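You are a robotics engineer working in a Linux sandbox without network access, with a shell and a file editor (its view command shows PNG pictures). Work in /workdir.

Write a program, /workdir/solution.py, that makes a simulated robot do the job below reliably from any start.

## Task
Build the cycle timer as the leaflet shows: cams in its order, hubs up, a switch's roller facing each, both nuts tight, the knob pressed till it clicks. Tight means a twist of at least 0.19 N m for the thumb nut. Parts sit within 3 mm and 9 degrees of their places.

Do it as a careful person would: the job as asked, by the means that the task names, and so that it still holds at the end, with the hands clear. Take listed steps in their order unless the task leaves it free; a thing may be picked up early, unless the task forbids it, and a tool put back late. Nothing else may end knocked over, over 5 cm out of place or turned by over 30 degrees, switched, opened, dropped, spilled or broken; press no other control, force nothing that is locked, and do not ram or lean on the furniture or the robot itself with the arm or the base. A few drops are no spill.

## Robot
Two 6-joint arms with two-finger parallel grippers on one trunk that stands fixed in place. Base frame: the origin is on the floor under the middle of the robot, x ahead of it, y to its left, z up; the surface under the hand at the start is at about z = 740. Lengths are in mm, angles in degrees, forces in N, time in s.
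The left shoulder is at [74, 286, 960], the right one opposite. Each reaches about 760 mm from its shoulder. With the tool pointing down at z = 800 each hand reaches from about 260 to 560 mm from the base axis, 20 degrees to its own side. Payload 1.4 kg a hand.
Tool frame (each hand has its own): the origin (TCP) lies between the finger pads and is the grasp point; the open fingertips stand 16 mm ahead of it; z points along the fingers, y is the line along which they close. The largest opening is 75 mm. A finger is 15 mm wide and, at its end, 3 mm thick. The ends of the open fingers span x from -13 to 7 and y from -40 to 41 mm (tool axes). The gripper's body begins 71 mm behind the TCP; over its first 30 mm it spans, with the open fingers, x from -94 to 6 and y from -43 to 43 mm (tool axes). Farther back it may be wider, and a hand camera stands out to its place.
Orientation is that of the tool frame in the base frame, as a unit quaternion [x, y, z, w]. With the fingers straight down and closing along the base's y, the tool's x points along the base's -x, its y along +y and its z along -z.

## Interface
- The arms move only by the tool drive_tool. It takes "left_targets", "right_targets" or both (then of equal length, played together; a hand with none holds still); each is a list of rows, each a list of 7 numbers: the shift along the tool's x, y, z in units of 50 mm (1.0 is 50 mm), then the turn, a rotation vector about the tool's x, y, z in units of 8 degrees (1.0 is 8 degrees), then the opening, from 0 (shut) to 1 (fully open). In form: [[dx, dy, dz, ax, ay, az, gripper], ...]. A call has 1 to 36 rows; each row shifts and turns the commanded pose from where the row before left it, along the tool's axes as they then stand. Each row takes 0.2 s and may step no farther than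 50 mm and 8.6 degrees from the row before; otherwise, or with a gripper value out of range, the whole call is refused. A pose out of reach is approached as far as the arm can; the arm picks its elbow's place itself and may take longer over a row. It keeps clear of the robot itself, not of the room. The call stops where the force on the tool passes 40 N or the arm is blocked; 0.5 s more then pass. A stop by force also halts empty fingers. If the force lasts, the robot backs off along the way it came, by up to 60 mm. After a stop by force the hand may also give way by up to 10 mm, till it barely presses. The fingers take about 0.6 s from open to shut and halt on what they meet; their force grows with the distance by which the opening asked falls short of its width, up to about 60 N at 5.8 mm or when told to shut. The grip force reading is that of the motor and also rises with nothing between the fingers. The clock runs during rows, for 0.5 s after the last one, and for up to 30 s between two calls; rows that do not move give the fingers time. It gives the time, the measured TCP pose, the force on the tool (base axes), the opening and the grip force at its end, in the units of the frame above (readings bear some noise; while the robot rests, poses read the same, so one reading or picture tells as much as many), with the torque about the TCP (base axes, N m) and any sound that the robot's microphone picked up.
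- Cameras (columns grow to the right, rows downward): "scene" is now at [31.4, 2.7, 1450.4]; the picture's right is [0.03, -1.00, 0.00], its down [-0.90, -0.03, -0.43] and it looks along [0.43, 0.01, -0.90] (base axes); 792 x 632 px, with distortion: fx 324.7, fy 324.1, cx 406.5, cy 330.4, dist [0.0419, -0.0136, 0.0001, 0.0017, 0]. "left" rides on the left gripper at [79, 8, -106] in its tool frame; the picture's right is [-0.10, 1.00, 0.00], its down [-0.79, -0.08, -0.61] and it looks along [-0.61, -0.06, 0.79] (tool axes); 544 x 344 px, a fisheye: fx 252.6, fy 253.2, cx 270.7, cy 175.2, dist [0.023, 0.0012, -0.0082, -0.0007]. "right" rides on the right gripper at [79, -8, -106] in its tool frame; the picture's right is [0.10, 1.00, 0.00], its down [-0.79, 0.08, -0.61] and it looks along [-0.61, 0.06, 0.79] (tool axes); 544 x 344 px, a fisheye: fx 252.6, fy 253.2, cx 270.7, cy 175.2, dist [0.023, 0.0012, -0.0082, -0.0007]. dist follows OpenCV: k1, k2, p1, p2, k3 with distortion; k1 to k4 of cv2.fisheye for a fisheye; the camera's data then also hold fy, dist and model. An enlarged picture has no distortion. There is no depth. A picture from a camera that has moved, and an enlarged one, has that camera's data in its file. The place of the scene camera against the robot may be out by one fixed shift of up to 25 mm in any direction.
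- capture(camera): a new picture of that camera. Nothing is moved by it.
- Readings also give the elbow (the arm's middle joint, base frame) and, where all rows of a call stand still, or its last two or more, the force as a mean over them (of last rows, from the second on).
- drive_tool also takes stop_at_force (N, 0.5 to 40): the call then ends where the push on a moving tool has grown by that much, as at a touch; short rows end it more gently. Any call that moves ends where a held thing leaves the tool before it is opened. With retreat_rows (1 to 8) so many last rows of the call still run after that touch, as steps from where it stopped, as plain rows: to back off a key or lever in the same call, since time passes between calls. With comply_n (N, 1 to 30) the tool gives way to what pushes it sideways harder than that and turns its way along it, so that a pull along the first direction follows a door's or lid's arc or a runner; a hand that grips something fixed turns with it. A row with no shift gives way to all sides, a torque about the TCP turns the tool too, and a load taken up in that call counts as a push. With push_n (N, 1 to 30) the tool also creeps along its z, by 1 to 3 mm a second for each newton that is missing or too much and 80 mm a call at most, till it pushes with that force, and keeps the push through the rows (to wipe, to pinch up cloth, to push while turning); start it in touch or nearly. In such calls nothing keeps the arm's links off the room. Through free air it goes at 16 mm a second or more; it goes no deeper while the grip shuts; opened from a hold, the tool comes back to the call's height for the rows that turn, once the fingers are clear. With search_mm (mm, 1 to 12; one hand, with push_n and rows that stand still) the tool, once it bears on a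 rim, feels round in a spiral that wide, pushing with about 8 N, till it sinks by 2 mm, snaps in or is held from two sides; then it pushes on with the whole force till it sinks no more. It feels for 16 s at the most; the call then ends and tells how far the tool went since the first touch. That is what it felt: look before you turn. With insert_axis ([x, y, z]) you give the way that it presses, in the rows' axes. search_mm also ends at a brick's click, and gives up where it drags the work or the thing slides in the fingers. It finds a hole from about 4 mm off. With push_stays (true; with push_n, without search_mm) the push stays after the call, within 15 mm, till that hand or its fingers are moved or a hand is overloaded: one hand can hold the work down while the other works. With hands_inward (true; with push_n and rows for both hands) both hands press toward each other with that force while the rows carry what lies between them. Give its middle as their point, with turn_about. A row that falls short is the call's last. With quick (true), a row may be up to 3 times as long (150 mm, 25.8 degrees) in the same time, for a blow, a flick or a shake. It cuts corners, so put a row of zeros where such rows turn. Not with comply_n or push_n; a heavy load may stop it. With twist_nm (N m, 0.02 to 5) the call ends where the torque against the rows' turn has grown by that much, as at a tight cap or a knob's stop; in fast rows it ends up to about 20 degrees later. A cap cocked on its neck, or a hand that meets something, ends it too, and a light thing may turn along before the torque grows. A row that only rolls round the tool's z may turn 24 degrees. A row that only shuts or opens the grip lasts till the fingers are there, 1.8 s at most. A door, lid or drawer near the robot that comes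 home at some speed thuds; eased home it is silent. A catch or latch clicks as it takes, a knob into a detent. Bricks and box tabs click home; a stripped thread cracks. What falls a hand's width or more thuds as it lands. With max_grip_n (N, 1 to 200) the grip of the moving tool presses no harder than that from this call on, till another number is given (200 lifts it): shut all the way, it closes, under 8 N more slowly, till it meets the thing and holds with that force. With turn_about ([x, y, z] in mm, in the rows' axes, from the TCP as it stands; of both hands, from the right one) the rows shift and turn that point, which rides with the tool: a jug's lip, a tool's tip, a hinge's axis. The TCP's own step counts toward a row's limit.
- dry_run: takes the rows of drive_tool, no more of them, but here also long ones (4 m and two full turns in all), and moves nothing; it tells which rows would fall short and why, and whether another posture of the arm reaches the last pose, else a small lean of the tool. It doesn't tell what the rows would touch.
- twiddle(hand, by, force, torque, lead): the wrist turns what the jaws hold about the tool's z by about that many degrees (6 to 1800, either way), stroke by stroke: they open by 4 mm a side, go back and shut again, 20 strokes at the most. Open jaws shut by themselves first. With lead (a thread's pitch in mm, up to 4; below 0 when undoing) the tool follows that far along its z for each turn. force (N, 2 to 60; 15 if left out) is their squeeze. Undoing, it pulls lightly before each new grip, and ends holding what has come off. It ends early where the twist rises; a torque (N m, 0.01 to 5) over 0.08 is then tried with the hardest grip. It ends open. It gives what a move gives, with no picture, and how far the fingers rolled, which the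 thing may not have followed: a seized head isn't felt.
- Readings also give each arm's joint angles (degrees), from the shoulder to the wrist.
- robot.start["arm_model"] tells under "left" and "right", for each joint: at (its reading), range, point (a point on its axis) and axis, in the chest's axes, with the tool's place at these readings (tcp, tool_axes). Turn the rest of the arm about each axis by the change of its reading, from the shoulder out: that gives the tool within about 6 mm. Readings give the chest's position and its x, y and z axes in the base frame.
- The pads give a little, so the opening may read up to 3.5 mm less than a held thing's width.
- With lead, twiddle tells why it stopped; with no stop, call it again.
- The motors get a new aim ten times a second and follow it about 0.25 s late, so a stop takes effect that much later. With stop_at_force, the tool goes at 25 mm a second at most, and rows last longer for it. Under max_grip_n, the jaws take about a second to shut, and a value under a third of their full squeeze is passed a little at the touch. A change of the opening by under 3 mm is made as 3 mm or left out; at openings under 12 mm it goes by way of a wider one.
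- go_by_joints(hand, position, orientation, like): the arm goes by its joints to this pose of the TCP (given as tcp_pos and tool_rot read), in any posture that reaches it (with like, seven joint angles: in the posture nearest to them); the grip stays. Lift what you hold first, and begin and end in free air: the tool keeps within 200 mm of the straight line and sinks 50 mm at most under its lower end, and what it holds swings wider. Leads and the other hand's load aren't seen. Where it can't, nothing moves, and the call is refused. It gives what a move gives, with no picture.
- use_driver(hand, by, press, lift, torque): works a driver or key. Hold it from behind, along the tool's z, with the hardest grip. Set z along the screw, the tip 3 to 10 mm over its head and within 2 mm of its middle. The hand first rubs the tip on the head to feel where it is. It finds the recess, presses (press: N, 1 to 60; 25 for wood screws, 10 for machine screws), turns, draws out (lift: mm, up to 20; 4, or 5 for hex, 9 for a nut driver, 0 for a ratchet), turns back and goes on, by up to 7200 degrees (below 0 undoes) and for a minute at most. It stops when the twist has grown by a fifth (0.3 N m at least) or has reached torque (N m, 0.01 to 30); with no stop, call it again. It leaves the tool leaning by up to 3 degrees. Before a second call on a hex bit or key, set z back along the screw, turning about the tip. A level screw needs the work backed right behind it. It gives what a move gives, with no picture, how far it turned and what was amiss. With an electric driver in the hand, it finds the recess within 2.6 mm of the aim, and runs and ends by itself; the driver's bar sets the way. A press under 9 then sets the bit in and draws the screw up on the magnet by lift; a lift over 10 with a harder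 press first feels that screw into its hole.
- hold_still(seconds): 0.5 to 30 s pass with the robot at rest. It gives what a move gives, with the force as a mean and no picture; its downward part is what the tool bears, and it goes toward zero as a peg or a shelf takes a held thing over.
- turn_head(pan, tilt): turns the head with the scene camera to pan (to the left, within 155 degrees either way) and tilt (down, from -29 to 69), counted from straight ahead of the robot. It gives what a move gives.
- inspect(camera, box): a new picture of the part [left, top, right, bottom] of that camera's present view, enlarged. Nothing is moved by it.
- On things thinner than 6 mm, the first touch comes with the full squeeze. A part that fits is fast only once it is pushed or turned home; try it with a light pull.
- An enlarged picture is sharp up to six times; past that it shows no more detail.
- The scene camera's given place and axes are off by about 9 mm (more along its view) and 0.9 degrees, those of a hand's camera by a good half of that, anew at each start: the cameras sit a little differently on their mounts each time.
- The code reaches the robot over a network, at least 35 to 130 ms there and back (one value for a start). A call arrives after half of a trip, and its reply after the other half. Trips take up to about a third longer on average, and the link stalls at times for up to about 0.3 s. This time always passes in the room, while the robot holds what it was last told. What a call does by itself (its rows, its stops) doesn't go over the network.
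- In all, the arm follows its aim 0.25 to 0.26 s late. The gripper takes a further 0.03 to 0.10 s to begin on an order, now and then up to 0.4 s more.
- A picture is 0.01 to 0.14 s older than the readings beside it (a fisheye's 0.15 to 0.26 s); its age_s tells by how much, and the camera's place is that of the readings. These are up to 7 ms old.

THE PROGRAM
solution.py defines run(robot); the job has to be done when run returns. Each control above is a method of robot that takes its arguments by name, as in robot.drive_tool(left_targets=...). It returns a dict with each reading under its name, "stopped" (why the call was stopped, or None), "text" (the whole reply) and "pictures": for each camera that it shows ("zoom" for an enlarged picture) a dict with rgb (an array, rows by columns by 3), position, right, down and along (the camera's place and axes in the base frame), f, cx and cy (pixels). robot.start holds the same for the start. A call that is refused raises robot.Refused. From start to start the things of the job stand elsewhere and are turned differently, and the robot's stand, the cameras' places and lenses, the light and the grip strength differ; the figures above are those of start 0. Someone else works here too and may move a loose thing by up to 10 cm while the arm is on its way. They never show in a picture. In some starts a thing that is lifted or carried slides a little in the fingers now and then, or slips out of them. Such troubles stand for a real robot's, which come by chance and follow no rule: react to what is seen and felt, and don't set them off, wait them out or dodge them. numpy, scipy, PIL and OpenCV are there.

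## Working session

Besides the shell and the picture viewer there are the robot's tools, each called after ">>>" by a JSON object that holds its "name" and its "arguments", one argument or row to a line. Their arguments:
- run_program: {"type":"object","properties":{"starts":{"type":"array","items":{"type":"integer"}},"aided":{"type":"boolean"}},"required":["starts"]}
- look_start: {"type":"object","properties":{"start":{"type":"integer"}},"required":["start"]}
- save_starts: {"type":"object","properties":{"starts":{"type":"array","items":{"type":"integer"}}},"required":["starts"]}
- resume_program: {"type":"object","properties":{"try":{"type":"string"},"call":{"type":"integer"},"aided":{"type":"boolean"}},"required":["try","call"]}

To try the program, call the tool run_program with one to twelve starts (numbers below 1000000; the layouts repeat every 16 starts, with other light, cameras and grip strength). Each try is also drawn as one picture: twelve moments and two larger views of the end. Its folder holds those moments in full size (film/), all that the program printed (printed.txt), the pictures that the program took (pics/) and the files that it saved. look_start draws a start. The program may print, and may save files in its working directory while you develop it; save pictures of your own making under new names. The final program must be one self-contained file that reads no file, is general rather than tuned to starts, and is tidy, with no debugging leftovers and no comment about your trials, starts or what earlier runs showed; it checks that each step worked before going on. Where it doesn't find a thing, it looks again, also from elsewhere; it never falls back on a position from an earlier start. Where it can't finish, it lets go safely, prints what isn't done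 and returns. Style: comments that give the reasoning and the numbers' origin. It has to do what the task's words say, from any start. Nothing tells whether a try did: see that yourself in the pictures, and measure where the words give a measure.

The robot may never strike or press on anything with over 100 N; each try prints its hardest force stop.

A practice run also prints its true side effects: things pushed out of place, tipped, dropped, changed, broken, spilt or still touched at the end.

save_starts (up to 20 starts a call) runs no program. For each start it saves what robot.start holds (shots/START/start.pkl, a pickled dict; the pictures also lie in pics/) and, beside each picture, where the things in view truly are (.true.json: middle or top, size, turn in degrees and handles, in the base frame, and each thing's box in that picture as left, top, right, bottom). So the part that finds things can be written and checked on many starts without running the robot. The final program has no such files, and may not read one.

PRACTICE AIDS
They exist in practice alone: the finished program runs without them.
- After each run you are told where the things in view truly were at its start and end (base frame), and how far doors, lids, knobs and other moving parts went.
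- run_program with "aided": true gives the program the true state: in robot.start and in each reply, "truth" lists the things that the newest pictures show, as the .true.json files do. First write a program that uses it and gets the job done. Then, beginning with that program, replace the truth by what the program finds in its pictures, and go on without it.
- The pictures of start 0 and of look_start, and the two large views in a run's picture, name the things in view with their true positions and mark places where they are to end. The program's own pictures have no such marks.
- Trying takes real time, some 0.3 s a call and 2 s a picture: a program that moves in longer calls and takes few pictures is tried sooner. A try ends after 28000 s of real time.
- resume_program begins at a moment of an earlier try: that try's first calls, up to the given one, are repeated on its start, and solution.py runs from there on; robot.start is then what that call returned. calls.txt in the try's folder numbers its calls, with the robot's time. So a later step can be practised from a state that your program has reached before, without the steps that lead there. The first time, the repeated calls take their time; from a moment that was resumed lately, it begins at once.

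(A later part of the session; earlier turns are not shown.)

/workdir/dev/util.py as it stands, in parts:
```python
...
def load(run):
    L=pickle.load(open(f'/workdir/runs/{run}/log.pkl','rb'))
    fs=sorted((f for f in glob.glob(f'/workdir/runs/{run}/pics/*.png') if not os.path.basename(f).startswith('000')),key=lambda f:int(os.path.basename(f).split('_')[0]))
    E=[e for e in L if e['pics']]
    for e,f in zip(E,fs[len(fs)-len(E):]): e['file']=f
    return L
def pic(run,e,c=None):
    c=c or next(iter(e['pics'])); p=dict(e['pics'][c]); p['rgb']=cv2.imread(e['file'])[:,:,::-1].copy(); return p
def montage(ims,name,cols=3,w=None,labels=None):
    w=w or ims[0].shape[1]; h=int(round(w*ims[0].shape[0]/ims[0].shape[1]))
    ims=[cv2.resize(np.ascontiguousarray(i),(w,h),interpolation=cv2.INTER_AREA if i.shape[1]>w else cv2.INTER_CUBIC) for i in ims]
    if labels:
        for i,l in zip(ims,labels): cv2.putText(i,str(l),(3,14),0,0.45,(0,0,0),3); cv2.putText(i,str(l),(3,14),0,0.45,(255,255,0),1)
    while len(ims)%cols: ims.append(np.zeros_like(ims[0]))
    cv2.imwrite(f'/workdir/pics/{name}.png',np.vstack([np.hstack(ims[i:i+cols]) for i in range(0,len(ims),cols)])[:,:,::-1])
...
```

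```bash
cd /workdir && cat src/p4_map.py src/p5_plan.py
```

```text
# ---------------------------------------------------------------------------- the map

class Thing:
    def __init__(self, kind, slot):
        self.kind, self.slot, self.name = kind, slot, kind.name if kind else 'leaflet'
        self.mapped = False     # it stands on the table at its place in the map
        self.seat = None        # its pose in the frame's axes, once it is fitted


class World:
    """One Kalman filter for where the things stand and for what is wrong with the readings.

    For each arm it holds six joint offsets, the sag of shoulder and elbow and a shift of
    the base; then the head camera's error, the table's height and each thing's x, y, yaw.
    """
    ARM, SCENE, TABLE = {'left': 0, 'right': 11}, 22, 28
    # What the model leaves over in one picture: the gears' play, and the edge fit's own bias.
    PLAY = {'scene': (.5, .5, 1, .1, .1, .1), 'left': (.8, .8, .8, .25, .25, .25)}
    PLAY['right'] = PLAY['left']

    def __init__(self):
        kinds = [None] + [kind for kind in KINDS.values() for _ in range(kind.count)]
        self.leaflet, *self.things = [Thing(kind, 29 + 3 * i) for i, kind in enumerate(kinds)]
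        self.frame = self.named('frame')[0]
        spread = [2, 2, 2, 2.5, 2.5, 4, 1, 1, 2, 2, 2] * 2 + [15, 15, 20, 1, 1, 1, 4]
        self.P = np.diag(np.square(spread + [1.] * 3 * len(kinds)))
        self.x = np.zeros(len(self.P))
        self.x[self.TABLE] = 740.
        self.mounts = {}        # each hand's camera in its tool axes
        self.sticks = []        # the poses of the plate's two sticks

    def named(self, name):
        return [thing for thing in self.things if thing.name == name]

    @property
    def table(self):
        return self.x[self.TABLE]

    def joint_errors(self, side, q, x):
        errors = x[self.ARM[side]:][:11]
        upper, fore, _ = np.sin(link_angles(np.moveaxis(q, -1, 0)))
        sag = np.zeros_like(q)
        sag[..., 1], sag[..., 2] = errors[6] * (upper + fore) / 1.5, errors[7] * fore
        return errors[:6] + sag

    def tool(self, side, q, x=None):
        """Where the tool truly is when the joints read q."""
        x = self.x if x is None else x
        base = x[self.ARM[side] + 8:][:3]
        return shift(*base) @ forward(side, q + self.joint_errors(side, q, x))

    def joints(self, side, T):
        """What the joints have to read for the tool to be truly at T (or a stack of them)."""
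        true = inverse(side, shift(*-self.x[self.ARM[side] + 8:][:3]) @ T)
        return true - self.joint_errors(side, true - self.joint_errors(side, true, self.x), self.x)

    def camera(self, view, x=None):
        x = self.x if x is None else x
        if view.camera == 'scene':
            return view.given_pose @ twist(x[self.SCENE:][:6])
        return self.tool(view.camera, view.q, x) @ self.mounts[view.camera]

    def place(self, thing, x=None):
        x = self.x if x is None else x
        if thing.seat is not None:
            return self.place(self.frame, x) @ thing.seat
        px, py, yaw = x[thing.slot:][:3]
        if thing is self.leaflet:
            return leaflet_pose(px, py, yaw, x[self.TABLE])
        return pose(rz(yaw), (px, py, x[self.TABLE] + thing.kind.rest))

    def put(self, thing, T, spread=(40, 40, 30)):
        """Forgets where the thing was; it is now about at T."""
        own = slice(thing.slot, thing.slot + 3)
        self.x[own] = *T[:2, 3], yaw_of(T) + (90 if thing is self.leaflet else 0)
        self.P[own, :] = self.P[:, own] = 0
        self.P[own, own] = np.diag(np.square(spread))
        thing.mapped = True

    def linearise(self, view, thing, x):
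        """The thing in the camera's axes, and how that moves (in its own) with the state."""
        T = inv(self.camera(view, x)) @ self.place(thing, x)
        own = range(self.SCENE, self.TABLE) if view.camera == 'scene' else range(
            self.ARM[view.camera], self.ARM[view.camera] + 11)
        H = np.zeros((6, len(x)))
        for i in [*own, self.TABLE, *range(thing.slot, thing.slot + 3)]:
            nudged = x.copy()
            nudged[i] += .01
            H[:, i] = untwist(inv(self.camera(view, nudged) @ T) @ self.place(thing, nudged)) / .01
        swing = np.stack([untwist(inv(T) @ twist(d) @ T) / .01 for d in .01 * np.eye(6)], 1)
        noise = swing @ np.diag(np.square(self.PLAY[view.camera])) @ swing.T
        return T, H, noise

    def expect(self, view, thing):
        """Where the picture should show the thing, and the spread of that."""
        T, H, noise = self.linearise(view, thing, self.x)
        return T, np.sqrt(np.diag(H @ self.P @ H.T + noise))

    def learn(self, view, thing, fit):
        """Takes in a fit, unless it is at odds with a thing that stands on the table."""
        size = 200. if thing is self.leaflet else thing.kind.radius
        pixel = norm(fit.T[:3, 3]) / view.f
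        # Edges are found a third of a pixel too far in or out, which reads as range and tilt.
        ray = fit.T[:3, :3].T @ fit.T[:3, 3] * (.3 * pixel + .05) / size
        bias = np.diag(np.square([.2, .2, .2] + [deg((.5 * pixel + .15) / size)] * 3))
        bias[:3, :3] += np.outer(ray, ray)
        x = self.x
        for _ in range(3):
            T, H, noise = self.linearise(view, thing, x)
            S = H @ self.P @ H.T + noise + bias + np.linalg.inv(fit.info + 1e-4 * np.eye(6))
            miss = untwist(inv(T) @ fit.T) + H @ (x - self.x)
            gain = self.P @ H.T @ np.linalg.inv(S)
            x = self.x + gain @ miss
        surprise = np.sqrt(miss @ np.linalg.solve(S, miss))
        dbg('learn', thing.name, view.camera, 'score %.2f surprise %.1f' % (fit.score, surprise), miss)  # DEV
        if surprise > 7:
            return False
        self.x, self.P = x, self.P - gain @ S @ gain.T
        self.P = (self.P + self.P.T) / 2
        return True

    def obstacles(self, without=None):
        """All that the hand has to keep off, but for one thing."""
        frame = self.place(self.frame)
        boxes = [box(shift(-20, 0, 850), (180, 680), 45),       # the robot's own platform
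                 box(self.place(self.leaflet) @ shift(0, LEAFLET_HEIGHT / 2, -40),
                     (LEAFLET_WIDTH / 2, LEAFLET_HEIGHT / 2), 42),
                 box(frame @ shift(z=-BASE_HEIGHT), (82, 42), BASE_HEIGHT),
                 box(frame @ shift(SHAFT_X), (0, 0), SHAFT_TOP, 5),
                 box(frame @ shift(6, 33), (0, 0), 7.3, 4.5),
                 box(frame @ shift(-8, 31) @ pose(rz(8)), (10, 2.2), 5.5)]
        for side, sign in SIDE.items():
            boxes += [box(shift(*arm_base(side)[:2], 890), (0, 0), 120, 50),
                      box(frame @ shift(sign * POSTS_X), (0, 0), POSTS_TOP, 5.5),
                      box(frame @ shift(sign * POSTS_X), (0, 0), STUDS_TOP, 3),
                      box(frame @ shift(PINS_X, sign * PINS_Y), (0, 0), PINS_TOP, 2)]
        boxes += [box(stick, (4, 26), 12) for stick in self.sticks]
        for thing in self.things:
            if thing not in (without, self.frame) and (thing.mapped or thing.seat is not None):
                kind, low, high = thing.kind, thing.kind.outline.min(0), thing.kind.outline.max(0)
                if len(kind.outline) == 4:
                    boxes.append(box(self.place(thing) @ shift(*(low + high) / 2), (high - low) / 2,
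                                     kind.height))
                else:
                    boxes.append(box(self.place(thing), (0, 0), kind.height, kind.radius))
        return Obstacles(boxes, self.table)


# ---------------------------------------------------------------------------- keeping clear

def box(foot, half, height, rounding=0.):
    """An upright box with rounded sides; with no half sizes, a cylinder."""
    return foot @ shift(z=height / 2), (*half, height / 2), rounding


class Obstacles:
    def __init__(self, boxes, table):
        self.table = table
        self.backs = np.array([inv(centre) for centre, _, _ in boxes])
        self.halves = np.array([half for _, half, _ in boxes])
        self.roundings = np.array([rounding for _, _, rounding in boxes])

    def distances(self, points, which=slice(None)):
        """From each box to each point."""
        backs = self.backs[which]
        out = abs(points @ backs[:, :3, :3].transpose(0, 2, 1) + backs[:, None, :3, 3])
        out -= self.halves[which, None]
        x, y, z = np.moveaxis(out, -1, 0)
        side = np.hypot(np.maximum(x, 0), np.maximum(y, 0)) + np.minimum(np.maximum(x, y), 0)
        side -= self.roundings[which, None]
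        return np.hypot(np.maximum(side, 0), np.maximum(z, 0)) + np.minimum(np.maximum(side, z), 0)

    def clearance(self, T, points):
        """How far the points, given in the axes of T, stay off all boxes (30 at most)."""
        placed = apply(T, points)
        probes = self.distances(placed[::16])       # no point is 45 mm from the nearest probe
        near = np.flatnonzero(probes.min(1) < 75)
        return min(30., self.distances(placed, near).min()) if len(near) else 30.


@lru_cache(maxsize=None)
def hand_points(opening):
    """Points on the hand, in tool axes, close enough together to catch a pin between them."""
    def line(corners, gap):
        shape = Shape(0., gap)
        shape.edge(corners)
        return np.vstack([corners[0], shape.points])

    def slab(xs, ys, z):
        return np.array([[x, y, z] for x in xs for y in ys], float)
    finger = [line([[7, 0, 16], [-5.7, 0, 16], [-26.3, 0, -10], [-48.8, 2, -33], [-94, 3, -56]], 4),
              line([[7, 3, 16], [-5.7, 3, 16], [-26.3, 7.7, -10], [-48.8, 17, -33], [-94, 24, -56]], 4),
              line([[-37, 6, -21], [-48.8, 9, -33], [-94, 13, -56]], 5),
              line([[7, 3, 16], [7, 7.7, -11], [7, 19.7, -40], [7, 25, -60], [7, 25, -70]], 4),
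              line([[-4, 4, 10], [-8, 7.7, -11], [-12, 19.7, -40], [-15, 25, -60]], 5),
              line([[-28, 14, -25], [-32, 19.7, -40], [-40, 25, -60]], 5)]
    finger = np.vstack(finger) + (0, opening / 2, 0)
    across = np.arange(-45, 46, 7.5)
    return np.vstack([finger, finger * (1, -1, 1),
                      slab(np.arange(-94, -40, 7.5), across, -56),      # the fingers' racks
                      slab(np.arange(-38, 8, 7.5), across, -69),
                      slab((-94, -60, -25, 7), (-45, 45), -85),
                      *(level(arc(radius, count=12, at=(-44, 0)), z)    # motors and wrist
                        for radius, z in ((32, -105), (32, -130), (38, -160), (48, -200), (48, -245))),
                      *(slab((25, 50), (-14, 14), z) for z in (-130, -145)),        # camera
                      *(slab((65, 85, 108), (-28, 0, 28), z) for z in (-96, -120, -148))])


def part_points(kind):
    shape = Shape(0., 6.)
    shape.edge(level(kind.outline, 0), True)
    return np.vstack([shape.points, shape.points + (0, 0, kind.height), [[0, 0, 0]]])


# ---------------------------------------------------------------------------- planning

PAD = np.array([[-5.7, 0, 16], [7, 0, 16]])     # the ends of a fingertip, in tool axes
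PLAY_AT_PICK, PLAY_AT_SEAT = 9., 4.5            # how far each finger stands off the part
HOVER = 30.


def pad_contacts(outline, yaw, aside=0.):
    """Where two pads that close across the direction yaw meet the outline."""
    dense = Shape(0., .5)
    dense.edge(level(outline, 0), True)
    points = dense.points @ rz(yaw)
    points = points[abs(points[:, 0] - aside) < 6.3]
    return [points[sign * points[:, 1] > (sign * points[:, 1]).max() - .05].mean(0)[:2] for sign in (1, -1)]


@lru_cache(maxsize=None)
def grasps_of(kind):
    """The ways to hold a kind: the tool's pose in its axes, the width held and a cost.

    Pitch (about the line along which the fingers close) leaves the pads flat on the part
    and lets the arm reach farther. Roll does that too, but lifts one pad off a thin part.
    """
    plate = kind.name == 'top plate'
    yaws = {'switch': (0, 180), 'top plate': (0, 180), 'spacer': (0, 90, 180, 270)}
    tips = {'top plate': -2.5, 'thumb nut': 6., 'knob': 6.}.get(kind.name, 0.)
    grasps = []
    for yaw in yaws.get(kind.name, range(0, 360, 15)):
        one, other = pad_contacts(kind.outline, yaw)
        width, middle = one[1] - other[1], (one[1] + other[1]) / 2
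        # A pad that lands on the flank of a lobe would turn the cam as the fingers shut.
        skew = max(abs(a[0] - b[0]) + 4 * abs(a[1] - b[1] - width)
                   for a, b in (pad_contacts(kind.outline, yaw, aside) for aside in (-1.5, 0, 1.5)))
        for pitch in (0, 10, -10, 20, -20, 30, -28, 38):
            for roll in (0, 5, -5, 9, -9) + ((14, -14, 18, -18) if plate else ()):
                R = pointing_down(yaw, pitch, roll)
                ends = np.vstack([PAD + (0, sign * width / 2, 0) for sign in (1, -1)]) @ R.T
                if plate:       # it lies on sticks, so the lower finger may go on past it
                    z = tips - ends[:, 2].reshape(2, 2).mean(1).max()
                else:
                    z = tips - ends[:, 2].min()
                pinch = R @ (.6, 0, 13)
                T = pose(R, (*(rz(yaw) @ (0, middle, 0) - pinch)[:2], z))
                cost = min(skew, 10) * .4 + .12 * abs(pitch) + .004 * pitch ** 2 + .6 * abs(roll)
                grasps.append(SimpleNamespace(T=T, width=width, cost=cost, yaw=yaw, tilt=(pitch, roll)))
    return grasps


def opening_for(width, play):
    return int(min(75, round(width + 2 * play)))


def reach_cost(world, side, T, rise):
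    """For tool poses that are to be reached from rise above; infinite if out of reach."""
    margin = np.minimum(joint_margin(world.joints(side, T)),
                        joint_margin(world.joints(side, shift(z=rise) @ T)) + 1)
    return np.where(margin < 3, np.inf, .08 * np.maximum(13 - margin, 0) ** 2)


def tight_cost(clearance, least):
    return np.inf if clearance < least else .15 * max(least + 7 - clearance, 0) ** 2


def table_cost(obstacles, T, width):
    """For a tool pose that takes a part off the table or sets it down."""
    points = hand_points(opening_for(width, PLAY_AT_PICK))
    if apply(T, points[points[:, 2] < -20])[:, 2].min() < obstacles.table + 8:
        return np.inf
    return tight_cost(min(obstacles.clearance(T, points),
                          obstacles.clearance(shift(z=HOVER) @ T, points) - 1), 2.)


def seat_cost(obstacles, T, width, may_stop_short):
    """For a tool pose that fits a part, and how far above its seat the part is let go.
    The shaft or a post can be in the hand's way; the part then slides the last bit."""
    points = hand_points(opening_for(width, PLAY_AT_SEAT))
    pads = points[:, 2] > 10        # these end beside the part, just above the one below
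    options = []
    for short in (1., 4., 7., 10., 13.) if may_stop_short else (1.,):
        at = shift(z=short) @ T
        clearance = min(obstacles.clearance(at, points[~pads]), obstacles.clearance(at, points[pads]) + 4)
        options.append((tight_cost(clearance, 2.5) + .4 * short, short))
        if clearance > 9:
            break
    return min(options)


def seat_turns(kind):
    """The turns of a part that all leave it as the leaflet shows."""
    return np.arange(0, 360, kind.repeats or 15)


def fitting_costs(world, side, thing, seat, obstacles):
    """For each grasp, the cost of fitting the part from it with this arm."""
    grasps = grasps_of(thing.kind)
    tools = world.place(world.frame) @ seat.pose @ np.array([g.T for g in grasps])
    costs = reach_cost(world, side, tools, seat.entry - seat.pose[2, 3] + 14)
    for i in np.flatnonzero(np.isfinite(costs)):
        if abs(grasps[i].tilt[1]) > (18 if thing.name == 'top plate' else 5):
            costs[i] = np.inf
        else:
            costs[i] += seat_cost(obstacles, tools[i], grasps[i].width, seat.slides)[0]
    best = {}
    for grasp, cost in zip(grasps, costs):
        key = grasp.yaw % (thing.kind.repeats or 15), grasp.tilt
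        best[key] = min(cost, best.get(key, np.inf))
    # A tilted grasp costs again here, as the fit is harder to see and to feel.
    return np.array([best[g.yaw % (thing.kind.repeats or 15), g.tilt] + g.cost for g in grasps])


def taking_costs(world, side, kind, place, obstacles):
    grasps = grasps_of(kind)
    tools = place @ np.array([g.T for g in grasps])
    costs = reach_cost(world, side, tools, HOVER) + [g.cost for g in grasps]
    for i in np.flatnonzero(np.isfinite(costs)):
        costs[i] += table_cost(obstacles, tools[i], grasps[i].width)
    return costs


def free_spots(world, kind, obstacles):
    """Places to set a part down, with their cost. The table's rim is not known, but it
    lies outside the hull of the places where things were found."""
    hull = ConvexHull(world.found_at).equations
    spots = level(np.mgrid[190:700:15, -450:600:15].reshape(2, -1).T, world.table + 4)
    spots = spots[(spots[:, :2] @ hull[:, :2].T + hull[:, 2]).max(1) < 10]
    room = obstacles.distances(spots).min(0) - min(kind.radius, 30)
    return spots[room > 14, :2], .006 * np.maximum(55 - room[room > 14], 0) ** 2


def plan_relay(world, thing, takes, fits, obstacles):
    """The cheapest way by a spot on the table: (cost, arm, grasp, the part's pose there)."""
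    kind, grasps = thing.kind, grasps_of(thing.kind)
    tools = np.array([g.T for g in grasps])
    xy, crowding = free_spots(world, kind, obstacles)
    if not len(xy):
        return None
    places = np.array([pose(rz(yaw), (*p, world.table)) for p in xy for yaw in range(0, 360, 20)])
    legs = []
    for costs in (takes, fits):
        ranked = sorted((cost, side, i) for side in costs for i, cost in enumerate(costs[side])
                        if np.isfinite(cost) and abs(grasps[i].tilt[1]) <= 18)
        # The best of each tilt come first, so that a far spot is not ruled out for want of pitch.
        firsts = list({(side, grasps[i].tilt): (cost, side, i) for cost, side, i in ranked[::-1]}.values())
        chosen = list(dict.fromkeys(ranked[:6] + sorted(firsts)[:10]))
        if not chosen:
            return None
        table = np.array([cost + reach_cost(world, side, places @ tools[i], HOVER) for cost, side, i in chosen])
        legs.append((chosen, table))
    totals = legs[0][1].min(0) + legs[1][1].min(0) + np.repeat(crowding, 18)
    totals += .004 * norm(places[:, :2, 3] - world.place(world.frame)[:2, 3], axis=1)
    points, best = part_points(kind), None
    for tried, k in enumerate(np.argsort(totals)):
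        if not np.isfinite(totals[k]) or (best and (totals[k] > best[0] or tried > 150)):
            break
        total = totals[k] + tight_cost(obstacles.clearance(places[k], points), 8.)
        picks = []
        for chosen, table in legs:
            extra = [(table[j, k] - table[:, k].min()
                      + table_cost(obstacles, places[k] @ tools[chosen[j][2]], grasps[chosen[j][2]].width), j)
                     for j in np.argsort(table[:, k])[:3] if np.isfinite(total + table[j, k])]
            cost, j = min(extra, default=(np.inf, 0))
            total += cost
            picks.append(chosen[j])
        if np.isfinite(total) and (not best or total < best[0]):
            best = total, picks[0][1], grasps[picks[0][2]], places[k]
    return best


def plan(world, thing, seat, sides=tuple(SIDE)):
    """The next leg of a part's way to its seat: (cost, arm, grasp, spot). The spot is None
    where the part goes straight to its seat. Gives None if no arm can take it."""
    obstacles, grasps = world.obstacles(without=thing), grasps_of(thing.kind)
    fits = {side: fitting_costs(world, side, thing, seat, obstacles) for side in SIDE}
    takes = {side: taking_costs(world, side, thing.kind, world.place(thing), obstacles) for side in sides}
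    options = []
    for side in sides:
        costs = takes[side] + fits[side]
        options.append((costs.min(), side, grasps[np.argmin(costs)], None))
    relay_cost = 9.         # what a second grasp is worth against a cramped or tilted one
    floor = min(c.min() for c in takes.values()) + min(c.min() for c in fits.values())
    if min(option[0] for option in options) > floor + relay_cost:
        relay = plan_relay(world, thing, takes, fits, obstacles)
        if relay:
            options.append((relay[0] + relay_cost, *relay[1:]))
    best = min(options, key=lambda option: option[0])
    return best if np.isfinite(best[0]) else None


def seats_in_order(cams):
    """The leaflet's steps as (kind's name, seat). A seat has the part's pose in the frame's
    axes, the height at which it meets the tips that it goes over, and where those are."""
    def seat(x, z, entry, holes, slides=True):
        return SimpleNamespace(pose=shift(x, 0, z), entry=entry, holes=np.array(holes, float), slides=slides)

    def on_shaft(z, slides=True):
        return seat(SHAFT_X, z, SHAFT_TOP, [[0, 0, 0]], slides)

    def on_pins(z):
        return seat(PINS_X, z, PINS_TOP, [[0, -PINS_Y, 0], [0, PINS_Y, 0]])
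    steps = [('spacer', on_pins(0)), ('ratchet wheel', on_shaft(0))]
    for layer, cam in enumerate(cams):
        steps += [('switch', on_pins(8 + layer * LAYER)), (cam, on_shaft(8 + layer * LAYER))]
    steps.append(('top plate', seat(0, POSTS_TOP, SHAFT_TOP, [[x, 0, 0] for x in (-POSTS_X, SHAFT_X, POSTS_X)])))
    steps += [('thumb nut', seat(x, POSTS_TOP + 3, STUDS_TOP, [[0, 0, 0]], False)) for x in (POSTS_X, -POSTS_X)]
    return steps + [('dial', on_shaft(POSTS_TOP + 3)), ('knob', on_shaft(POSTS_TOP + 11, False))]
```

```bash
cd /workdir && cat dev/core.py dev/util.py dev/u2.py dev/t14.py dev/t20.py dev/t8.py
```

```text
import numpy as np, pickle, time, os, sys, cv2
from scipy.spatial.transform import Rotation as Rot
np.set_printoptions(precision=2, suppress=True, linewidth=170)
rad, deg = np.radians, np.degrees
def rx(a):
    c,s=np.cos(rad(a)),np.sin(rad(a)); return np.array([[1,0,0],[0,c,-s],[0,s,c]])
def ry(a):
    c,s=np.cos(rad(a)),np.sin(rad(a)); return np.array([[c,0,s],[0,1,0],[-s,0,c]])
def rz(a):
    c,s=np.cos(rad(a)),np.sin(rad(a)); return np.array([[c,-s,0],[s,c,0],[0,0,1]])
def pose(R=None,p=(0,0,0)):
    T=np.eye(4)
    if R is not None: T[:3,:3]=R
    T[:3,3]=p; return T
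def inv(T):
    return pose(T[:3,:3].T,-T[:3,:3].T@T[:3,3])
def rotvec(R): return deg(cv2.Rodrigues(np.ascontiguousarray(R[:3,:3]))[0].ravel())
def rotmat(v): return cv2.Rodrigues(rad(np.asarray(v,float)))[0]
def apply(T,P): return np.asarray(P)@T[:3,:3].T+T[:3,3]
def wrap(a): return (a+180)%360-180
def down(yaw,pitch=0): return rz(yaw)@ry(180+pitch)
SIDE={'left':1,'right':-1}
TOOL=np.array([44.,0,166.3])
LO=np.array([-148,-88,2,-88,-88,-118.]); HI=np.array([148,118,175,88,88,118.])
def fk(h,q):
    a=rad([q[1],q[1]+q[2]-13.76,q[1]+q[2]+q[3]]); L=np.array([264,252.2,74])
    Z=rz(q[0]); W=np.array([60,300*SIDE[h],960])+Z@[20+L@np.sin(a),0,L@np.cos(a)]
    R=Z@ry(q[1]+q[2]+q[3])@rx(-q[4])@rz(q[5])
    return pose(R,W+R@TOOL)
def ik(h,T):
    W=T[:3,3]-T[:3,:3]@TOOL-[60,300*SIDE[h],960]
    az=deg(np.arctan2(W[1],W[0])); M=rz(-az)@T[:3,:3]
    b=deg(np.arcsin(np.clip(M[1,2],-1,1))); t=deg(np.arctan2(M[0,2],M[2,2]))%360; c=deg(np.arctan2(M[1,0],M[1,1]))
    u=np.hypot(W[0],W[1])-20-74*np.sin(rad(t)); v=W[2]-74*np.cos(rad(t))
    k=(u*u+v*v-264**2-252.2**2)/(2*264*252.2)
    if abs(k)>1: return None
    e=np.arccos(k); q2=deg(np.arctan2(u,v)-np.arctan2(252.2*np.sin(e),264+252.2*np.cos(e))); q3=deg(e)+13.76
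    return np.array([az,q2,q3,t-q2-q3,b,c])
def feasible(q,m=2): return q is not None and (q>LO+m).all() and (q<HI-m).all()
def project(cam,P):
    d=np.asarray(P,float)-cam['position']
    return pixel(cam,np.stack([d@cam['right'],d@cam['down'],d@cam['along']],-1))
def pixel(cam,C):
    m=cam.get('model'); x,y,z=C[...,0],C[...,1],C[...,2]
    if m=='fisheye':
        k=cam['dist']; r=np.maximum(np.hypot(x,y),1e-9); t=np.arctan2(r,z); s=t*(1+k[0]*t**2+k[1]*t**4+k[2]*t**6+k[3]*t**8)/r; a,b=x*s,y*s
    else:
        a,b=x/z,y/z
        if m:
            k=cam['dist']; r2=a*a+b*b; s=1+k[0]*r2+k[1]*r2*r2+k[4]*r2**3
            a,b=a*s+2*k[2]*a*b+k[3]*(r2+2*a*a), b*s+k[2]*(r2+2*b*b)+2*k[3]*a*b
    return np.stack([cam['cx']+cam['f']*a,cam['cy']+cam.get('fy',cam['f'])*b],-1)
def campose(cam):
    R=np.stack([cam['right'],cam['down'],cam['along']],1); U,_,V=np.linalg.svd(R)
    return pose(U@V,cam['position'])
class Bot:
    def __init__(s, robot):
        s.r=robot; s.last=robot.start; s.log=[]; s.n=0; s.note=None; s.cams=dict(robot.start['pictures'])
    def call(s,name,**k):
        t=time.time(); r=getattr(s.r,name)(**k); s.n+=1
        if 'left_tcp_pos' in r: s.last=r
        s.log.append(dict(n=s.n,name=name,args=k,note=s.note,reply={a:b for a,b in r.items() if a!='pictures'},pics={c:{a:b for a,b in p.items() if a!='rgb'} for c,p in r.get('pictures',{}).items()},last={a:b for a,b in s.last.items() if a not in('pictures','truth','text')}))
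        s.dt=time.time()-t
        return r
    def save(s): pickle.dump(s.log,open('log.pkl','wb'))
def read_pose(r,h): return pose(Rot.from_quat(r[h+'_tool_rot']).as_matrix(),r[h+'_tcp_pos'])
def nominal_mount(h):
    s=SIDE[h]; R=np.array([[-0.10*s,1.0,0],[-0.79,-0.08*s,-0.61],[-0.61,-0.06*s,0.79]]).T; U,_,V=np.linalg.svd(R)
    return pose(U@V,[79,8*s,-106])
class Arm:
    def __init__(s,b,h):
        s.b=b;s.h=h;s.cmd=s.T(); s.g=1.; s.lens={k:v for k,v in b.r.start['pictures'][h].items() if k!='rgb'} if h in b.r.start.get('pictures',{}) else None
    def T(s): return read_pose(s.b.last,s.h)
    def q(s): return ik(s.h,s.T())
    def rows(s,path):
        out=[]
        for T in path:
            D=inv(s.cmd)@T; out.append([*map(float,D[:3,3]/50),*map(float,rotvec(D)/8),float(s.g)]); s.cmd=T
        return out
    def drive(s,path,**k):
        rows=s.rows(path)
        for i in range(0,len(rows),36): r=s.b.call('drive_tool',**{s.h+'_targets':rows[i:i+36]},**k)
        s.b.log[-1]['cmd']=s.cmd.copy()
        return r
    def line(s,A,B,step=45,turn=8):
        D=inv(A)@B; v=rotvec(D); n=max(1,int(np.ceil(np.linalg.norm(D[:3,3])/step)),int(np.ceil(np.linalg.norm(v)/turn)))
        return [A@pose(rotmat(v*i/n),D[:3,3]*i/n) for i in range(1,n+1)]
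    def jpath(s,A,B):
        qa,qb=ik(s.h,A),ik(s.h,B); n=1
        while True:
            P=[A]+[fk(s.h,qa+(qb-qa)*i/n) for i in range(1,n+1)]
            if all(np.linalg.norm((inv(a)@b)[:3,3])<48 and np.linalg.norm(rotvec(inv(a)@b))<8.3 for a,b in zip(P,P[1:])): return P[1:]
            n+=1
    def zoom(s,P,size,T=None):
        C=apply(inv((s.T() if T is None else T)@nominal_mount(s.h)),P); u,v=pixel(s.lens,C); w=max(45,size/np.linalg.norm(C)*252/2)
        u=np.clip(u,w,544-w); v=np.clip(v,min(w,171),344-min(w,171))
        return s.b.call('inspect',camera=s.h,box=[int(u-w),int(max(0,v-w)),int(u+w),int(min(344,v+w))])
import sys; sys.path.insert(0,'/workdir/dev')
import pickle, numpy as np, cv2, glob, os
def load(run):
    L=pickle.load(open(f'/workdir/runs/{run}/log.pkl','rb'))
    fs=sorted((f for f in glob.glob(f'/workdir/runs/{run}/pics/*.png') if not os.path.basename(f).startswith('000')),key=lambda f:int(os.path.basename(f).split('_')[0]))
    E=[e for e in L if e['pics']]
    for e,f in zip(E,fs[len(fs)-len(E):]): e['file']=f
    return L
def pic(run,e,c=None):
    c=c or next(iter(e['pics'])); p=dict(e['pics'][c]); p['rgb']=cv2.imread(e['file'])[:,:,::-1].copy(); return p
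def montage(ims,name,cols=3,w=None,labels=None):
    w=w or ims[0].shape[1]; h=int(round(w*ims[0].shape[0]/ims[0].shape[1]))
    ims=[cv2.resize(np.ascontiguousarray(i),(w,h),interpolation=cv2.INTER_AREA if i.shape[1]>w else cv2.INTER_CUBIC) for i in ims]
    if labels:
        for i,l in zip(ims,labels): cv2.putText(i,str(l),(3,14),0,0.45,(0,0,0),3); cv2.putText(i,str(l),(3,14),0,0.45,(255,255,0),1)
    while len(ims)%cols: ims.append(np.zeros_like(ims[0]))
    cv2.imwrite(f'/workdir/pics/{name}.png',np.vstack([np.hstack(ims[i:i+cols]) for i in range(0,len(ims),cols)])[:,:,::-1])
def lib(*files):
    ns={}
    exec(compile('\n'.join(open('/workdir/dev/'+f).read() for f in files),'lib','exec'),ns); return {k:v for k,v in ns.items() if not k.startswith('__')}
def overlay(G,view,shape,T,others=(),scale=1,col=(255,0,255),im=None):
    im=cv2.resize(view.rgb,None,fx=scale,fy=scale,interpolation=cv2.INTER_CUBIC) if im is None else im
    P,D,W=G['visible'](shape,T,view,others); uv=(G['pixel'](view.cam,G['apply'](T,P))+.5)*scale-.5
    for u,v in uv: cv2.circle(im,(int(u*16),int(v*16)),12,col,-1,cv2.LINE_AA,4)
    return im
def bundle(G,make,p,free,items,rounds=4,reach=1.,prior=(5,5,5,2,2,3),verbose=True):
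    """items: list of [view,T,others]; refines p[free] in place"""
    from scipy.spatial import cKDTree
    for it in range(rounds):
        S=make(p); Sp=[make({**p,k:p[k]+1e-3}) for k in free]; H=np.eye(len(free))*.5; g=np.zeros(len(free)); sc=[]
        for item in items:
            v,T,others=item[:3]
            f=G['fit'](S,T,v,others,prior=item[3] if len(item)>3 else prior,reach=reach,T0=item[4] if len(item)>4 else None); item[1]=f.T; sc.append(f.score)
            if f.count<20: continue
            eye=G['inv'](f.T)[:3,3]; A=S.samples(eye)[0]; idx=cKDTree(A).query(f.P)[1]
            uv=G['pixel'](v.cam,G['apply'](f.T,A[idx])); K=np.zeros((len(idx),len(free)))
            for j,s in enumerate(Sp):
                B=s.samples(eye)[0]
                if len(B)==len(A): K[:,j]=((G['pixel'](v.cam,G['apply'](f.T,B[idx]))-uv)*f.n).sum(1)/1e-3
            J=G['jacobian'](v,f.T,f.P,f.n); w=f.w; r=f.res
            JJ=J.T@(J*w[:,None])+np.diag(1/np.square(item[3] if len(item)>3 else prior)); JK=J.T@(K*w[:,None])
            H+=K.T@(K*w[:,None])-JK.T@np.linalg.solve(JJ,JK); g+=K.T@(w*r)
        d=np.linalg.solve(H,g)*1.5
        for k,x in zip(free,d): p[k]+=float(x)
    if verbose: print('score %.3f (min %.2f)'%(np.mean(sc),min(sc)),' '.join('%s=%.2f'%(k,p[k]) for k in free))
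    return sc
from util import load,pic,montage,pickle,np,cv2,glob,os
import time,sys
def lib(*names):
    ns={}; fs=sorted(glob.glob('/workdir/src/p*.py'))
    for f in fs:
        if not names or os.path.basename(f)[:2] in names: exec(compile(open(f).read(),f,'exec'),ns)
    np.set_printoptions(precision=2,suppress=True,linewidth=170)
    return {k:v for k,v in ns.items() if not k.startswith('__')}
def overlay(G,view,shape,T,screens=(),im=None,col=(255,0,255),scale=1):
    im=cv2.resize(view.rgb,None,fx=scale,fy=scale,interpolation=cv2.INTER_CUBIC) if im is None else im
    P=G['visible_edges'](shape,T,view,screens)[0]; uv=(view.pixels(G['apply'](T,P))+.5)*scale-.5
    for u,v in uv: cv2.circle(im,(int(u*16),int(v*16)),10,col,-1,cv2.LINE_AA,4)
    return im
SURVEYS=[('007' if s<24 else '008')+'_start%d'%s for s in range(16,32)]
NAME={'timer frame':'frame','cycle dial':'dial','switch spacer':'spacer','micro switch':'switch'}
from u2 import *
G=lib('p1','p2','p3'); globals().update(G)
for r in SURVEYS[int(sys.argv[1])::2]:
    t0=time.time(); L=load(r); tiles=[View(pic(r,e),'scene') for e in L if e['note']=='tile']; truth=next(e['reply']['truth'] for e in L if e['note']=='wide')
    cen=[(x,y) for x in (310,630) for y in (-285,85,455)]; F=[]; w=View(pic(r,next(e for e in L if e['note']=='wide')),'scene'); lf=spot_leaflet(w,w.given_pose,740); lT=lf.T; print('%.2f'%lf.score,''.join(n[0] for n in read_cam_order(w,lT) or []),end=' ')
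    for v,c in zip(tiles,cen):
        for m,k,f in spot_parts(v,inv(v.given_pose)@shift(*c,740),210,KINDS.values(),ignore=lambda T:behind_leaflet(T[:3,3],inv(v.given_pose)@w.given_pose@lT)): F.append((m,k,v.given_pose@f.T))
    got=[];rest=[]
    for m,k,W in sorted(F,key=lambda a:-a[0]):
        if any(norm(W[:2,3]-g[2][:2,3])<25 for g in got): continue
        (got if sum(g[1] is k for g in got)<k.count else rest).append((m,k,W))
    fr=next(g for g in got if g[1].name=='frame')[2]; tf=truth[0]; X=pose(rz(tf['yaw']),[*tf['centre'][:2],770])@inv(pose(rz(yaw_of(fr)),fr[:3,3])); out=[]
    for t in truth:
        k=KINDS[NAME.get(t['name'],t['name'])]; c=[(norm((X@g[2])[:2,3]-t['centre'][:2]),g) for g in got if g[1] is k]
        d,g=min(c,key=lambda a:a[0]) if c else (99,None)
        if d>25: out.append('MISS %s %s'%(k.name,t['centre'][:2]))
        elif k.repeats and abs((yaw_of(X@g[2])-t['yaw']+k.repeats/2)%k.repeats-k.repeats/2)>6: out.append('yaw %s %.0f'%(k.name,wrap(yaw_of(X@g[2])-t['yaw'])))
    lo=sorted(got,key=lambda g:g[0])[:2]
    print(r[-2:],len(got),'%.0fs'%(time.time()-t0),out,'low',[(g[1].name,round(float(g[0]),2),g[2][:2,3].round().tolist()) for g in lo if g[0]<.5],'rest',[(g[1].name,round(float(g[0]),2)) for g in rest[:2]])
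from u2 import *
G=lib('p1','p2','p3','p4','p5'); globals().update(G)
LAY=pickle.load(open('layouts.pkl','rb'))
LEAF={0:(590,105,28),1:(659,111,8),2:(677,-47,-26),3:(647,136,4),4:(725,120,2),5:(693,120,1),6:(587,147,1),7:(616,153,-2),8:(624,172,-3),9:(632,81,-4),10:(660,235,11),11:(514,426,46),12:(700,100,0),13:(593,81,10),14:(545,241,31),15:(655,83,4)}
for n in map(int,sys.argv[1:]):
    t0=time.time(); w=World(); w.found_at=[]
    for t in LAY[n]:
        th=next(x for x in w.named(NAME.get(t['name'],t['name'])) if not x.mapped); W=pose(rz(t['yaw']),[*t['centre'][:2],740])
        w.put(th,W@shift(3) if th.name=='switch' else W); w.found_at.append(t['centre'][:2])
        if th.name=='top plate': w.sticks=[W@shift(36),W@shift(-36)]
    w.put(w.leaflet,leaflet_pose(*LEAF[n],740)); s=''
    for name,seat in seats_in_order([c+' cam' for c in CAM_LOBES]):
        c=[x for x in w.named(name) if x.mapped and x.seat is None]
        if not c:
            if name!='thumb nut': continue
            th=w.named(name)[1]; w.put(th,shift(300,150))
        else: th=min(c,key=lambda x:norm(w.place(x)[:2,3]-[300,150]))
        s+=' '+name[:2]+':'
        for leg in range(4):
            p=plan(w,th,seat)
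            if p is None: s+='NONE'; break
            s+=p[1][0]+('%d/%d'%p[2].tilt if p[2].tilt!=(0,0) else '')
            if p[3] is None:
                s+='(%d)'%p[0] if p[0]>12 else ''; break
            w.put(th,p[3]); s+='>'
        th.seat=seat.pose; th.mapped=False
    print(n,'%.0fs'%(time.time()-t0),s)
from util import *
from scipy.optimize import least_squares
G=lib('core.py','vis.py','shapes0.py'); globals().update(G)
r='009_start1'; L=load(r); V=[]
for e in L:
    if e['note'] and e['note'][0]=='own' and e['name']=='inspect':
        p=pic(r,e); X=read_pose(e['last'],'left'); V.append((View(p),e['last']['left_width'],inv(X)@campose(p)))
M0=V[0][2]; print(M0[:3,3])
P=dict(t0=3.,t1=7.5,z1=-12.,t2=18.,xb0=-4.,xb1=-30.,xb2=-55.,xf1=7.,i1=0.,i2=0.,i0=0.,zt=15.)
def lines(p,w):
    out=[]
    for s in (1,-1):
        f=lambda x,y,z:[x,s*(w/2+y),z]
        out+=[[f(7,p['t0'],p['zt']),f(p['xf1'],p['t1'],p['z1'])],[f(p['xf1'],p['t1'],p['z1']),f(7,p['t2'],-40)],[f(7,p['t0']-.5,16),f(7,p['i0']+.5,16)]]
        if -s*(8+5)+w/2>6: out+=[[f(6,p['i0'],16),f(p['xb0'],p['i0'],16)],[f(p['xb0'],p['i0'],16),f(p['xb1'],p['i1'],-10)],[f(p['xb1'],p['i1'],-10),f(p['xb2'],p['i2'],-33)]]
    return np.array(out)
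def samp(p,w):
    A=lines(p,w); t=np.linspace(.1,.9,14)[None,:,None]; D=A[:,1]-A[:,0]
    return (A[:,:1]+D[:,None]*t).reshape(-1,3),np.repeat(D/np.linalg.norm(D,axis=1)[:,None],14,0)
keys=list(P); x=np.r_[4.94,-5.44,12.04,-.16,-.01,.16,[P[k] for k in keys]]; x0=x.copy()
def show(x,name):
    ims=[]
    for v,w,_ in V:
        im=(255*(v.rgb/255.)**.6).astype(np.uint8); uv=pixel(v.cam,apply(inv(M0@twist(x[:6])),samp(dict(zip(keys,x[6:])),w)[0]))
        for u,vv in uv: cv2.circle(im,(int(u*16),int(vv*16)),20,(255,0,0),-1,cv2.LINE_AA,4)
        ims.append(im[150:])
    return ims
a=show(x,'a')
for sig in (14,10,8,6,4,3,2,1.5,1.2,1.2):
    tg=[]
    for v,w,_ in V:
        T=inv(M0@twist(x[:6])); Q,D=samp(dict(zip(keys,x[6:])),w); C,uv,n,l=normals(v,T,Q,D); r_,g=nearest_edges(v,uv,n,sig); tg.append((uv+r_[:,None]*n,n,g*v.inside(uv)))
    def res(x):
        o=[(x-x0)/np.r_[10,10,10,.3,.3,.3,np.full(len(keys),3.)]]
        for (v,w,_),(t,n,g) in zip(V,tg):
            uv=pixel(v.cam,apply(inv(M0@twist(x[:6])),samp(dict(zip(keys,x[6:])),w)[0])); o.append(((uv-t)*n).sum(1)*g/sig*2)
        return np.concatenate(o)
    s=least_squares(res,x,loss='cauchy'); x=s.x
print(x[:6],{k:round(v,2) for k,v in zip(keys,x[6:].tolist())},np.median(np.abs(s.fun)))
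b=show(x,'b'); montage([a[0],b[0],b[2],b[3]],'a',2,w=640)
```

View /workdir/start0/pics/000_scene.png

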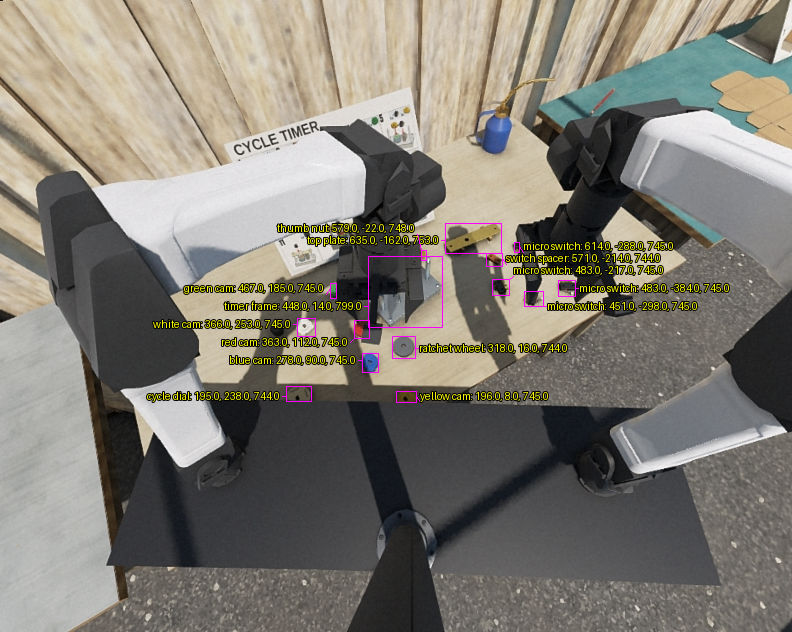

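```bash
cd /workdir && cat dev/e7.py dev/e5.py; ls runs; ls runs/009_start1 runs/009_start1/pics | head -60; python3 -c "
import pickle
L=pickle.load(open('dev/layouts.pkl','rb'))
for t in L[1]: print(t)
"
```

```text
def run(robot):
    b = Bot(robot); t0=time.time(); out=[]
    try: go(b,out)
    finally: pickle.dump(out,open('settle.pkl','wb')); print('real %.0f'%(time.time()-t0))
def go(b,out):
    L=Arm(b,'left'); rng=np.random.default_rng(0); h='left'
    base=pose(down(-20),[440,250,930]); q0=ik(h,base); L.drive(L.jpath(L.cmd,base))
    S=np.array([.8,1.2,-1,1,-.9,.9])
    alt=lambda a:[x*(-1)**i for i,x in enumerate(a)]+[0,0]
    D={'d9':alt([1.5,1.2,1,.8,.65,.5,.35,.2]),'d15':alt(np.linspace(1.5,.3,14)),'d5':alt([1.6,1.2,.8,.45]),'w9':[a for a in alt([1.1,.75,.5,.25])[:-1] for _ in (0,1)]}
    def play(qs):
        P=[]; c=L.cmd
        for q in qs: P+=L.jpath(c,fk(h,q)); c=P[-1]
        L.drive(P)
    for k in range(8):
        for m,amp in D.items():
            q=q0+rng.uniform(-1,1,6); play([q+a*S for a in amp]); out.append((m,q,L.q()-q))
            if m=='d15':
                for a in (.7,1.,1.3) :
                    s=rng.choice([-1,1],6); p=L.q(); play([p+a*s*abs(S),p,p]); out.append((('pulse',a),s,(L.q()-p)*s))
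            if m=='d9':
                p=L.q(); n=(1,4)[k%2]; play([q+[0,2.*i/n,0,0,0,0] for i in range(1,n+1)]); out.append((('j2',n),q,L.q()-p))
    for k in range(4):
        X=fk(h,q0+rng.uniform(-1,1,6)); t=b.last['time']
        r=b.call('go_by_joints',hand=h,position=X[:3,3].tolist(),orientation=Rot.from_matrix(X[:3,:3]).as_quat().tolist()); L.cmd=X
        out.append(('gbj',r['time']-t,L.q()-ik(h,X))); play([ik(h,X)+a*S for a in D['d9']]); out.append(('gbj+d',0,L.q()-ik(h,X)))
def run(robot):
    b = Bot(robot); t0=time.time()
    try: go(b)
    finally:
        b.save(); print('real %.0f'%(time.time()-t0))
def go(b):
    L=Arm(b,'left'); R=Arm(b,'right'); rng=np.random.default_rng(0)
    R.drive(R.jpath(R.cmd,fk('right',[-95,-10,100,80,0,0])))
    eye=np.array(b.r.start['pictures']['scene']['position'])
    for g in (1,.75,.5,.25,0):
        L.g=g; L.drive([L.cmd]*4); b.note=('own',g); b.call('capture',camera='left'); L.zoom(L.T()[:3,3],125 if g>.6 else 80); b.note=None
    for axis,sg in ((1,1),(1,-1),(0,1),(0,-1)):
        best=None
        for _ in range(20000):
            q=rng.uniform([-70,-40,40,-80,-80,-110],[10,50,140,80,80,110]); X=fk('left',q); p=X[:3,3]
            if not(250<p[0]<450 and -100<p[1]<200 and 1000<p[2]<1180): continue
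            d=p-eye; d/=np.linalg.norm(d); s=sg*X[:3,axis]@d
            if best is None or s>best[0]: best=(s,X,q)
        print(axis,sg,best[0],best[2])
        if best[0]<.95: continue
        P=L.jpath(L.cmd,best[1]); print(min(p[2,3] for p in P)); L.drive(P)
        for g in (1,.45):
            L.g=g; L.drive([L.cmd]*4); cam=b.call('capture',camera='scene')['pictures']['scene']
            u,v=project(cam,apply(L.T(),[-15,0,-55])); w=cam['f']*150/np.linalg.norm(L.T()[:3,3]-eye)
            b.note=('side',axis,sg,g); b.call('inspect',camera='scene',box=[int(u-w),int(v-.8*w),int(u+w),int(v+.8*w)]); b.note=None
002_start1
003_start1
004_start1
005_start1
005_start2
006_start1
006_start6
007_start16
007_start17
007_start18
007_start19
007_start20
007_start21
007_start22
007_start23
008_start24
008_start25
008_start26
008_start27
008_start28
008_start29
008_start30
008_start31
009_start1
010_start1
011_start13
011_start8
011_start9
runs/009_start1:
calls.txt
film
film.png
log.pkl
pics
printed.txt
solution.py

runs/009_start1/pics:
000_left.json
000_left.png
000_right.json
000_right.png
000_scene.json
000_scene.png
003_left.json
003_left.png
004_zoom.json
004_zoom.png
007_left.json
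007_left.png
008_zoom.json
008_zoom.png
010_left.json
010_left.png
011_zoom.json
011_zoom.png
014_left.json
014_left.png
015_zoom.json
015_zoom.png
017_left.json
017_left.png
018_zoom.json
018_zoom.png
022_scene.json
022_scene.png
023_zoom.json
023_zoom.png
025_scene.json
025_scene.png
026_zoom.json
026_zoom.png
030_scene.json
030_scene.png
031_zoom.json
031_zoom.png
033_scene.json
033_scene.png
034_zoom.json
034_zoom.png
038_scene.json
038_scene.png
039_zoom.json
039_zoom.png
041_scene.json
041_scene.png
042_zoom.json
042_zoom.png
{'name': 'timer frame', 'centre': [456.0, 196.0, 799.0], 'size': [164.0, 84.0, 118.0], 'yaw': -179.0, 'tilt': 0, 'foot_top_z': [740.0, 858.0]}
{'name': 'ratchet wheel', 'centre': [299.0, 306.0, 744.0], 'size': [50.0, 50.0, 8.0], 'yaw': -43.0, 'tilt': 0, 'foot_top_z': [740.0, 748.0]}
{'name': 'switch spacer', 'centre': [302.0, 186.0, 744.0], 'size': [18.0, 36.0, 8.0], 'yaw': -39.0, 'tilt': 0, 'foot_top_z': [740.0, 748.0]}
{'name': 'blue cam', 'centre': [530.0, 443.0, 745.0], 'size': [44.0, 37.0, 11.0], 'yaw': -15.0, 'tilt': 0, 'foot_top_z': [740.0, 751.0]}
{'name': 'micro switch', 'centre': [465.0, -183.0, 745.0], 'size': [42.0, 36.0, 11.0], 'yaw': -3.0, 'tilt': 0, 'foot_top_z': [740.0, 751.0]}
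{'name': 'green cam', 'centre': [507.0, 31.0, 745.0], 'size': [37.0, 44.0, 11.0], 'yaw': -60.0, 'tilt': 0, 'foot_top_z': [740.0, 751.0]}
{'name': 'micro switch', 'centre': [315.0, -242.0, 745.0], 'size': [42.0, 36.0, 11.0], 'yaw': -28.0, 'tilt': 0, 'foot_top_z': [740.0, 751.0]}
{'name': 'yellow cam', 'centre': [429.0, 405.0, 745.0], 'size': [44.0, 37.0, 11.0], 'yaw': -96.0, 'tilt': 0, 'foot_top_z': [740.0, 751.0]}
{'name': 'micro switch', 'centre': [322.0, -143.0, 745.0], 'size': [42.0, 36.0, 11.0], 'yaw': 10.0, 'tilt': 0, 'foot_top_z': [740.0, 751.0]}
{'name': 'red cam', 'centre': [384.0, 308.0, 745.0], 'size': [44.0, 44.0, 11.0], 'yaw': 65.0, 'tilt': 0, 'foot_top_z': [740.0, 751.0]}
{'name': 'micro switch', 'centre': [381.0, -77.0, 745.0], 'size': [42.0, 36.0, 11.0], 'yaw': 134.0, 'tilt': 0, 'foot_top_z': [740.0, 751.0]}
{'name': 'white cam', 'centre': [539.0, 322.0, 745.0], 'size': [37.0, 40.0, 11.0], 'yaw': 51.0, 'tilt': 0, 'foot_top_z': [740.0, 751.0]}
{'name': 'micro switch', 'centre': [401.0, 25.0, 745.0], 'size': [42.0, 36.0, 11.0], 'yaw': -44.0, 'tilt': 0, 'foot_top_z': [740.0, 751.0]}
{'name': 'top plate', 'centre': [588.0, -55.0, 753.0], 'size': [156.0, 34.0, 3.0], 'yaw': -82.0, 'tilt': 0, 'foot_top_z': [752.0, 755.0]}
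{'name': 'cycle dial', 'centre': [363.0, 473.0, 744.0], 'size': [52.0, 52.0, 8.0], 'yaw': -91.0, 'tilt': 0, 'foot_top_z': [740.0, 748.0]}
{'name': 'thumb nut', 'centre': [606.0, 77.0, 748.0], 'size': [25.0, 25.0, 17.0], 'yaw': -70.0, 'tilt': 0, 'foot_top_z': [740.0, 757.0]}
```

```bash
cd /workdir/dev && cat > t21.py <<'E'
from u2 import *
r='007_start17'; L=load(r)
e=[e for e in L if e['note']=='leaflet']
print(len(e), e[0]['file'])
import shutil; shutil.copy(e[0]['file'],'/workdir/pics/a.png')
L=load('006_start1'); E=[e for e in L if e['pics']]
print(len(E)); 
print([ (e['note'],e['name']) for e in E][:80])
E
python3 t21.py
```

```text
1 /workdir/runs/007_start17/pics/009_zoom.png
30
[('frame', 'inspect'), ('frame', 'inspect'), ('frame', 'inspect'), ('frame', 'inspect'), ('frame', 'inspect'), ('frame', 'inspect'), ('frame', 'inspect'), ('frame', 'inspect'), ('frame', 'inspect'), ('frame', 'inspect'), ('frame', 'inspect'), ('frame', 'inspect'), ('frame', 'inspect'), ('frame', 'inspect'), ('frame', 'inspect'), ('frame', 'inspect'), ('ratchet wheel', 'inspect'), ('switch spacer', 'inspect'), ('blue cam', 'inspect'), ('yellow cam', 'inspect'), ('red cam', 'inspect'), ('white cam', 'inspect'), ('cycle dial', 'inspect'), ('micro switch', 'inspect'), ('green cam', 'inspect'), ('micro switch', 'inspect'), ('micro switch', 'inspect'), ('micro switch', 'inspect'), ('micro switch', 'inspect'), ('top plate', 'inspect')]
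```

View /workdir/pics/a.png

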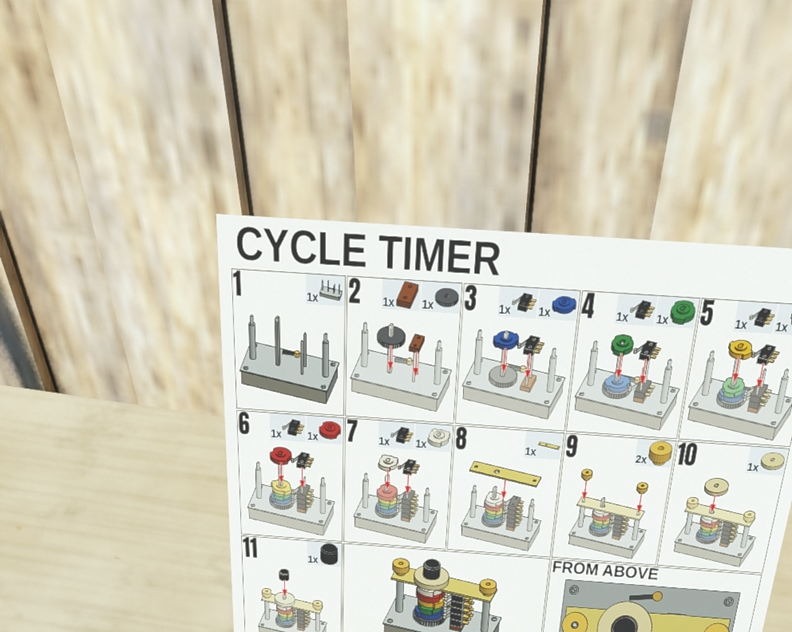

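```bash
cd /workdir/dev && cat > t21.py <<'E'
from u2 import *
r='006_start1'
L=load(r); E=[e for e in L if e['pics']]
montage([pic(r,E[i])['rgb'] for i in (0,5,10,16,17,18,22,23,29)],'b',3,w=400)
E
python3 t21.py
```

```text
(no output)
```

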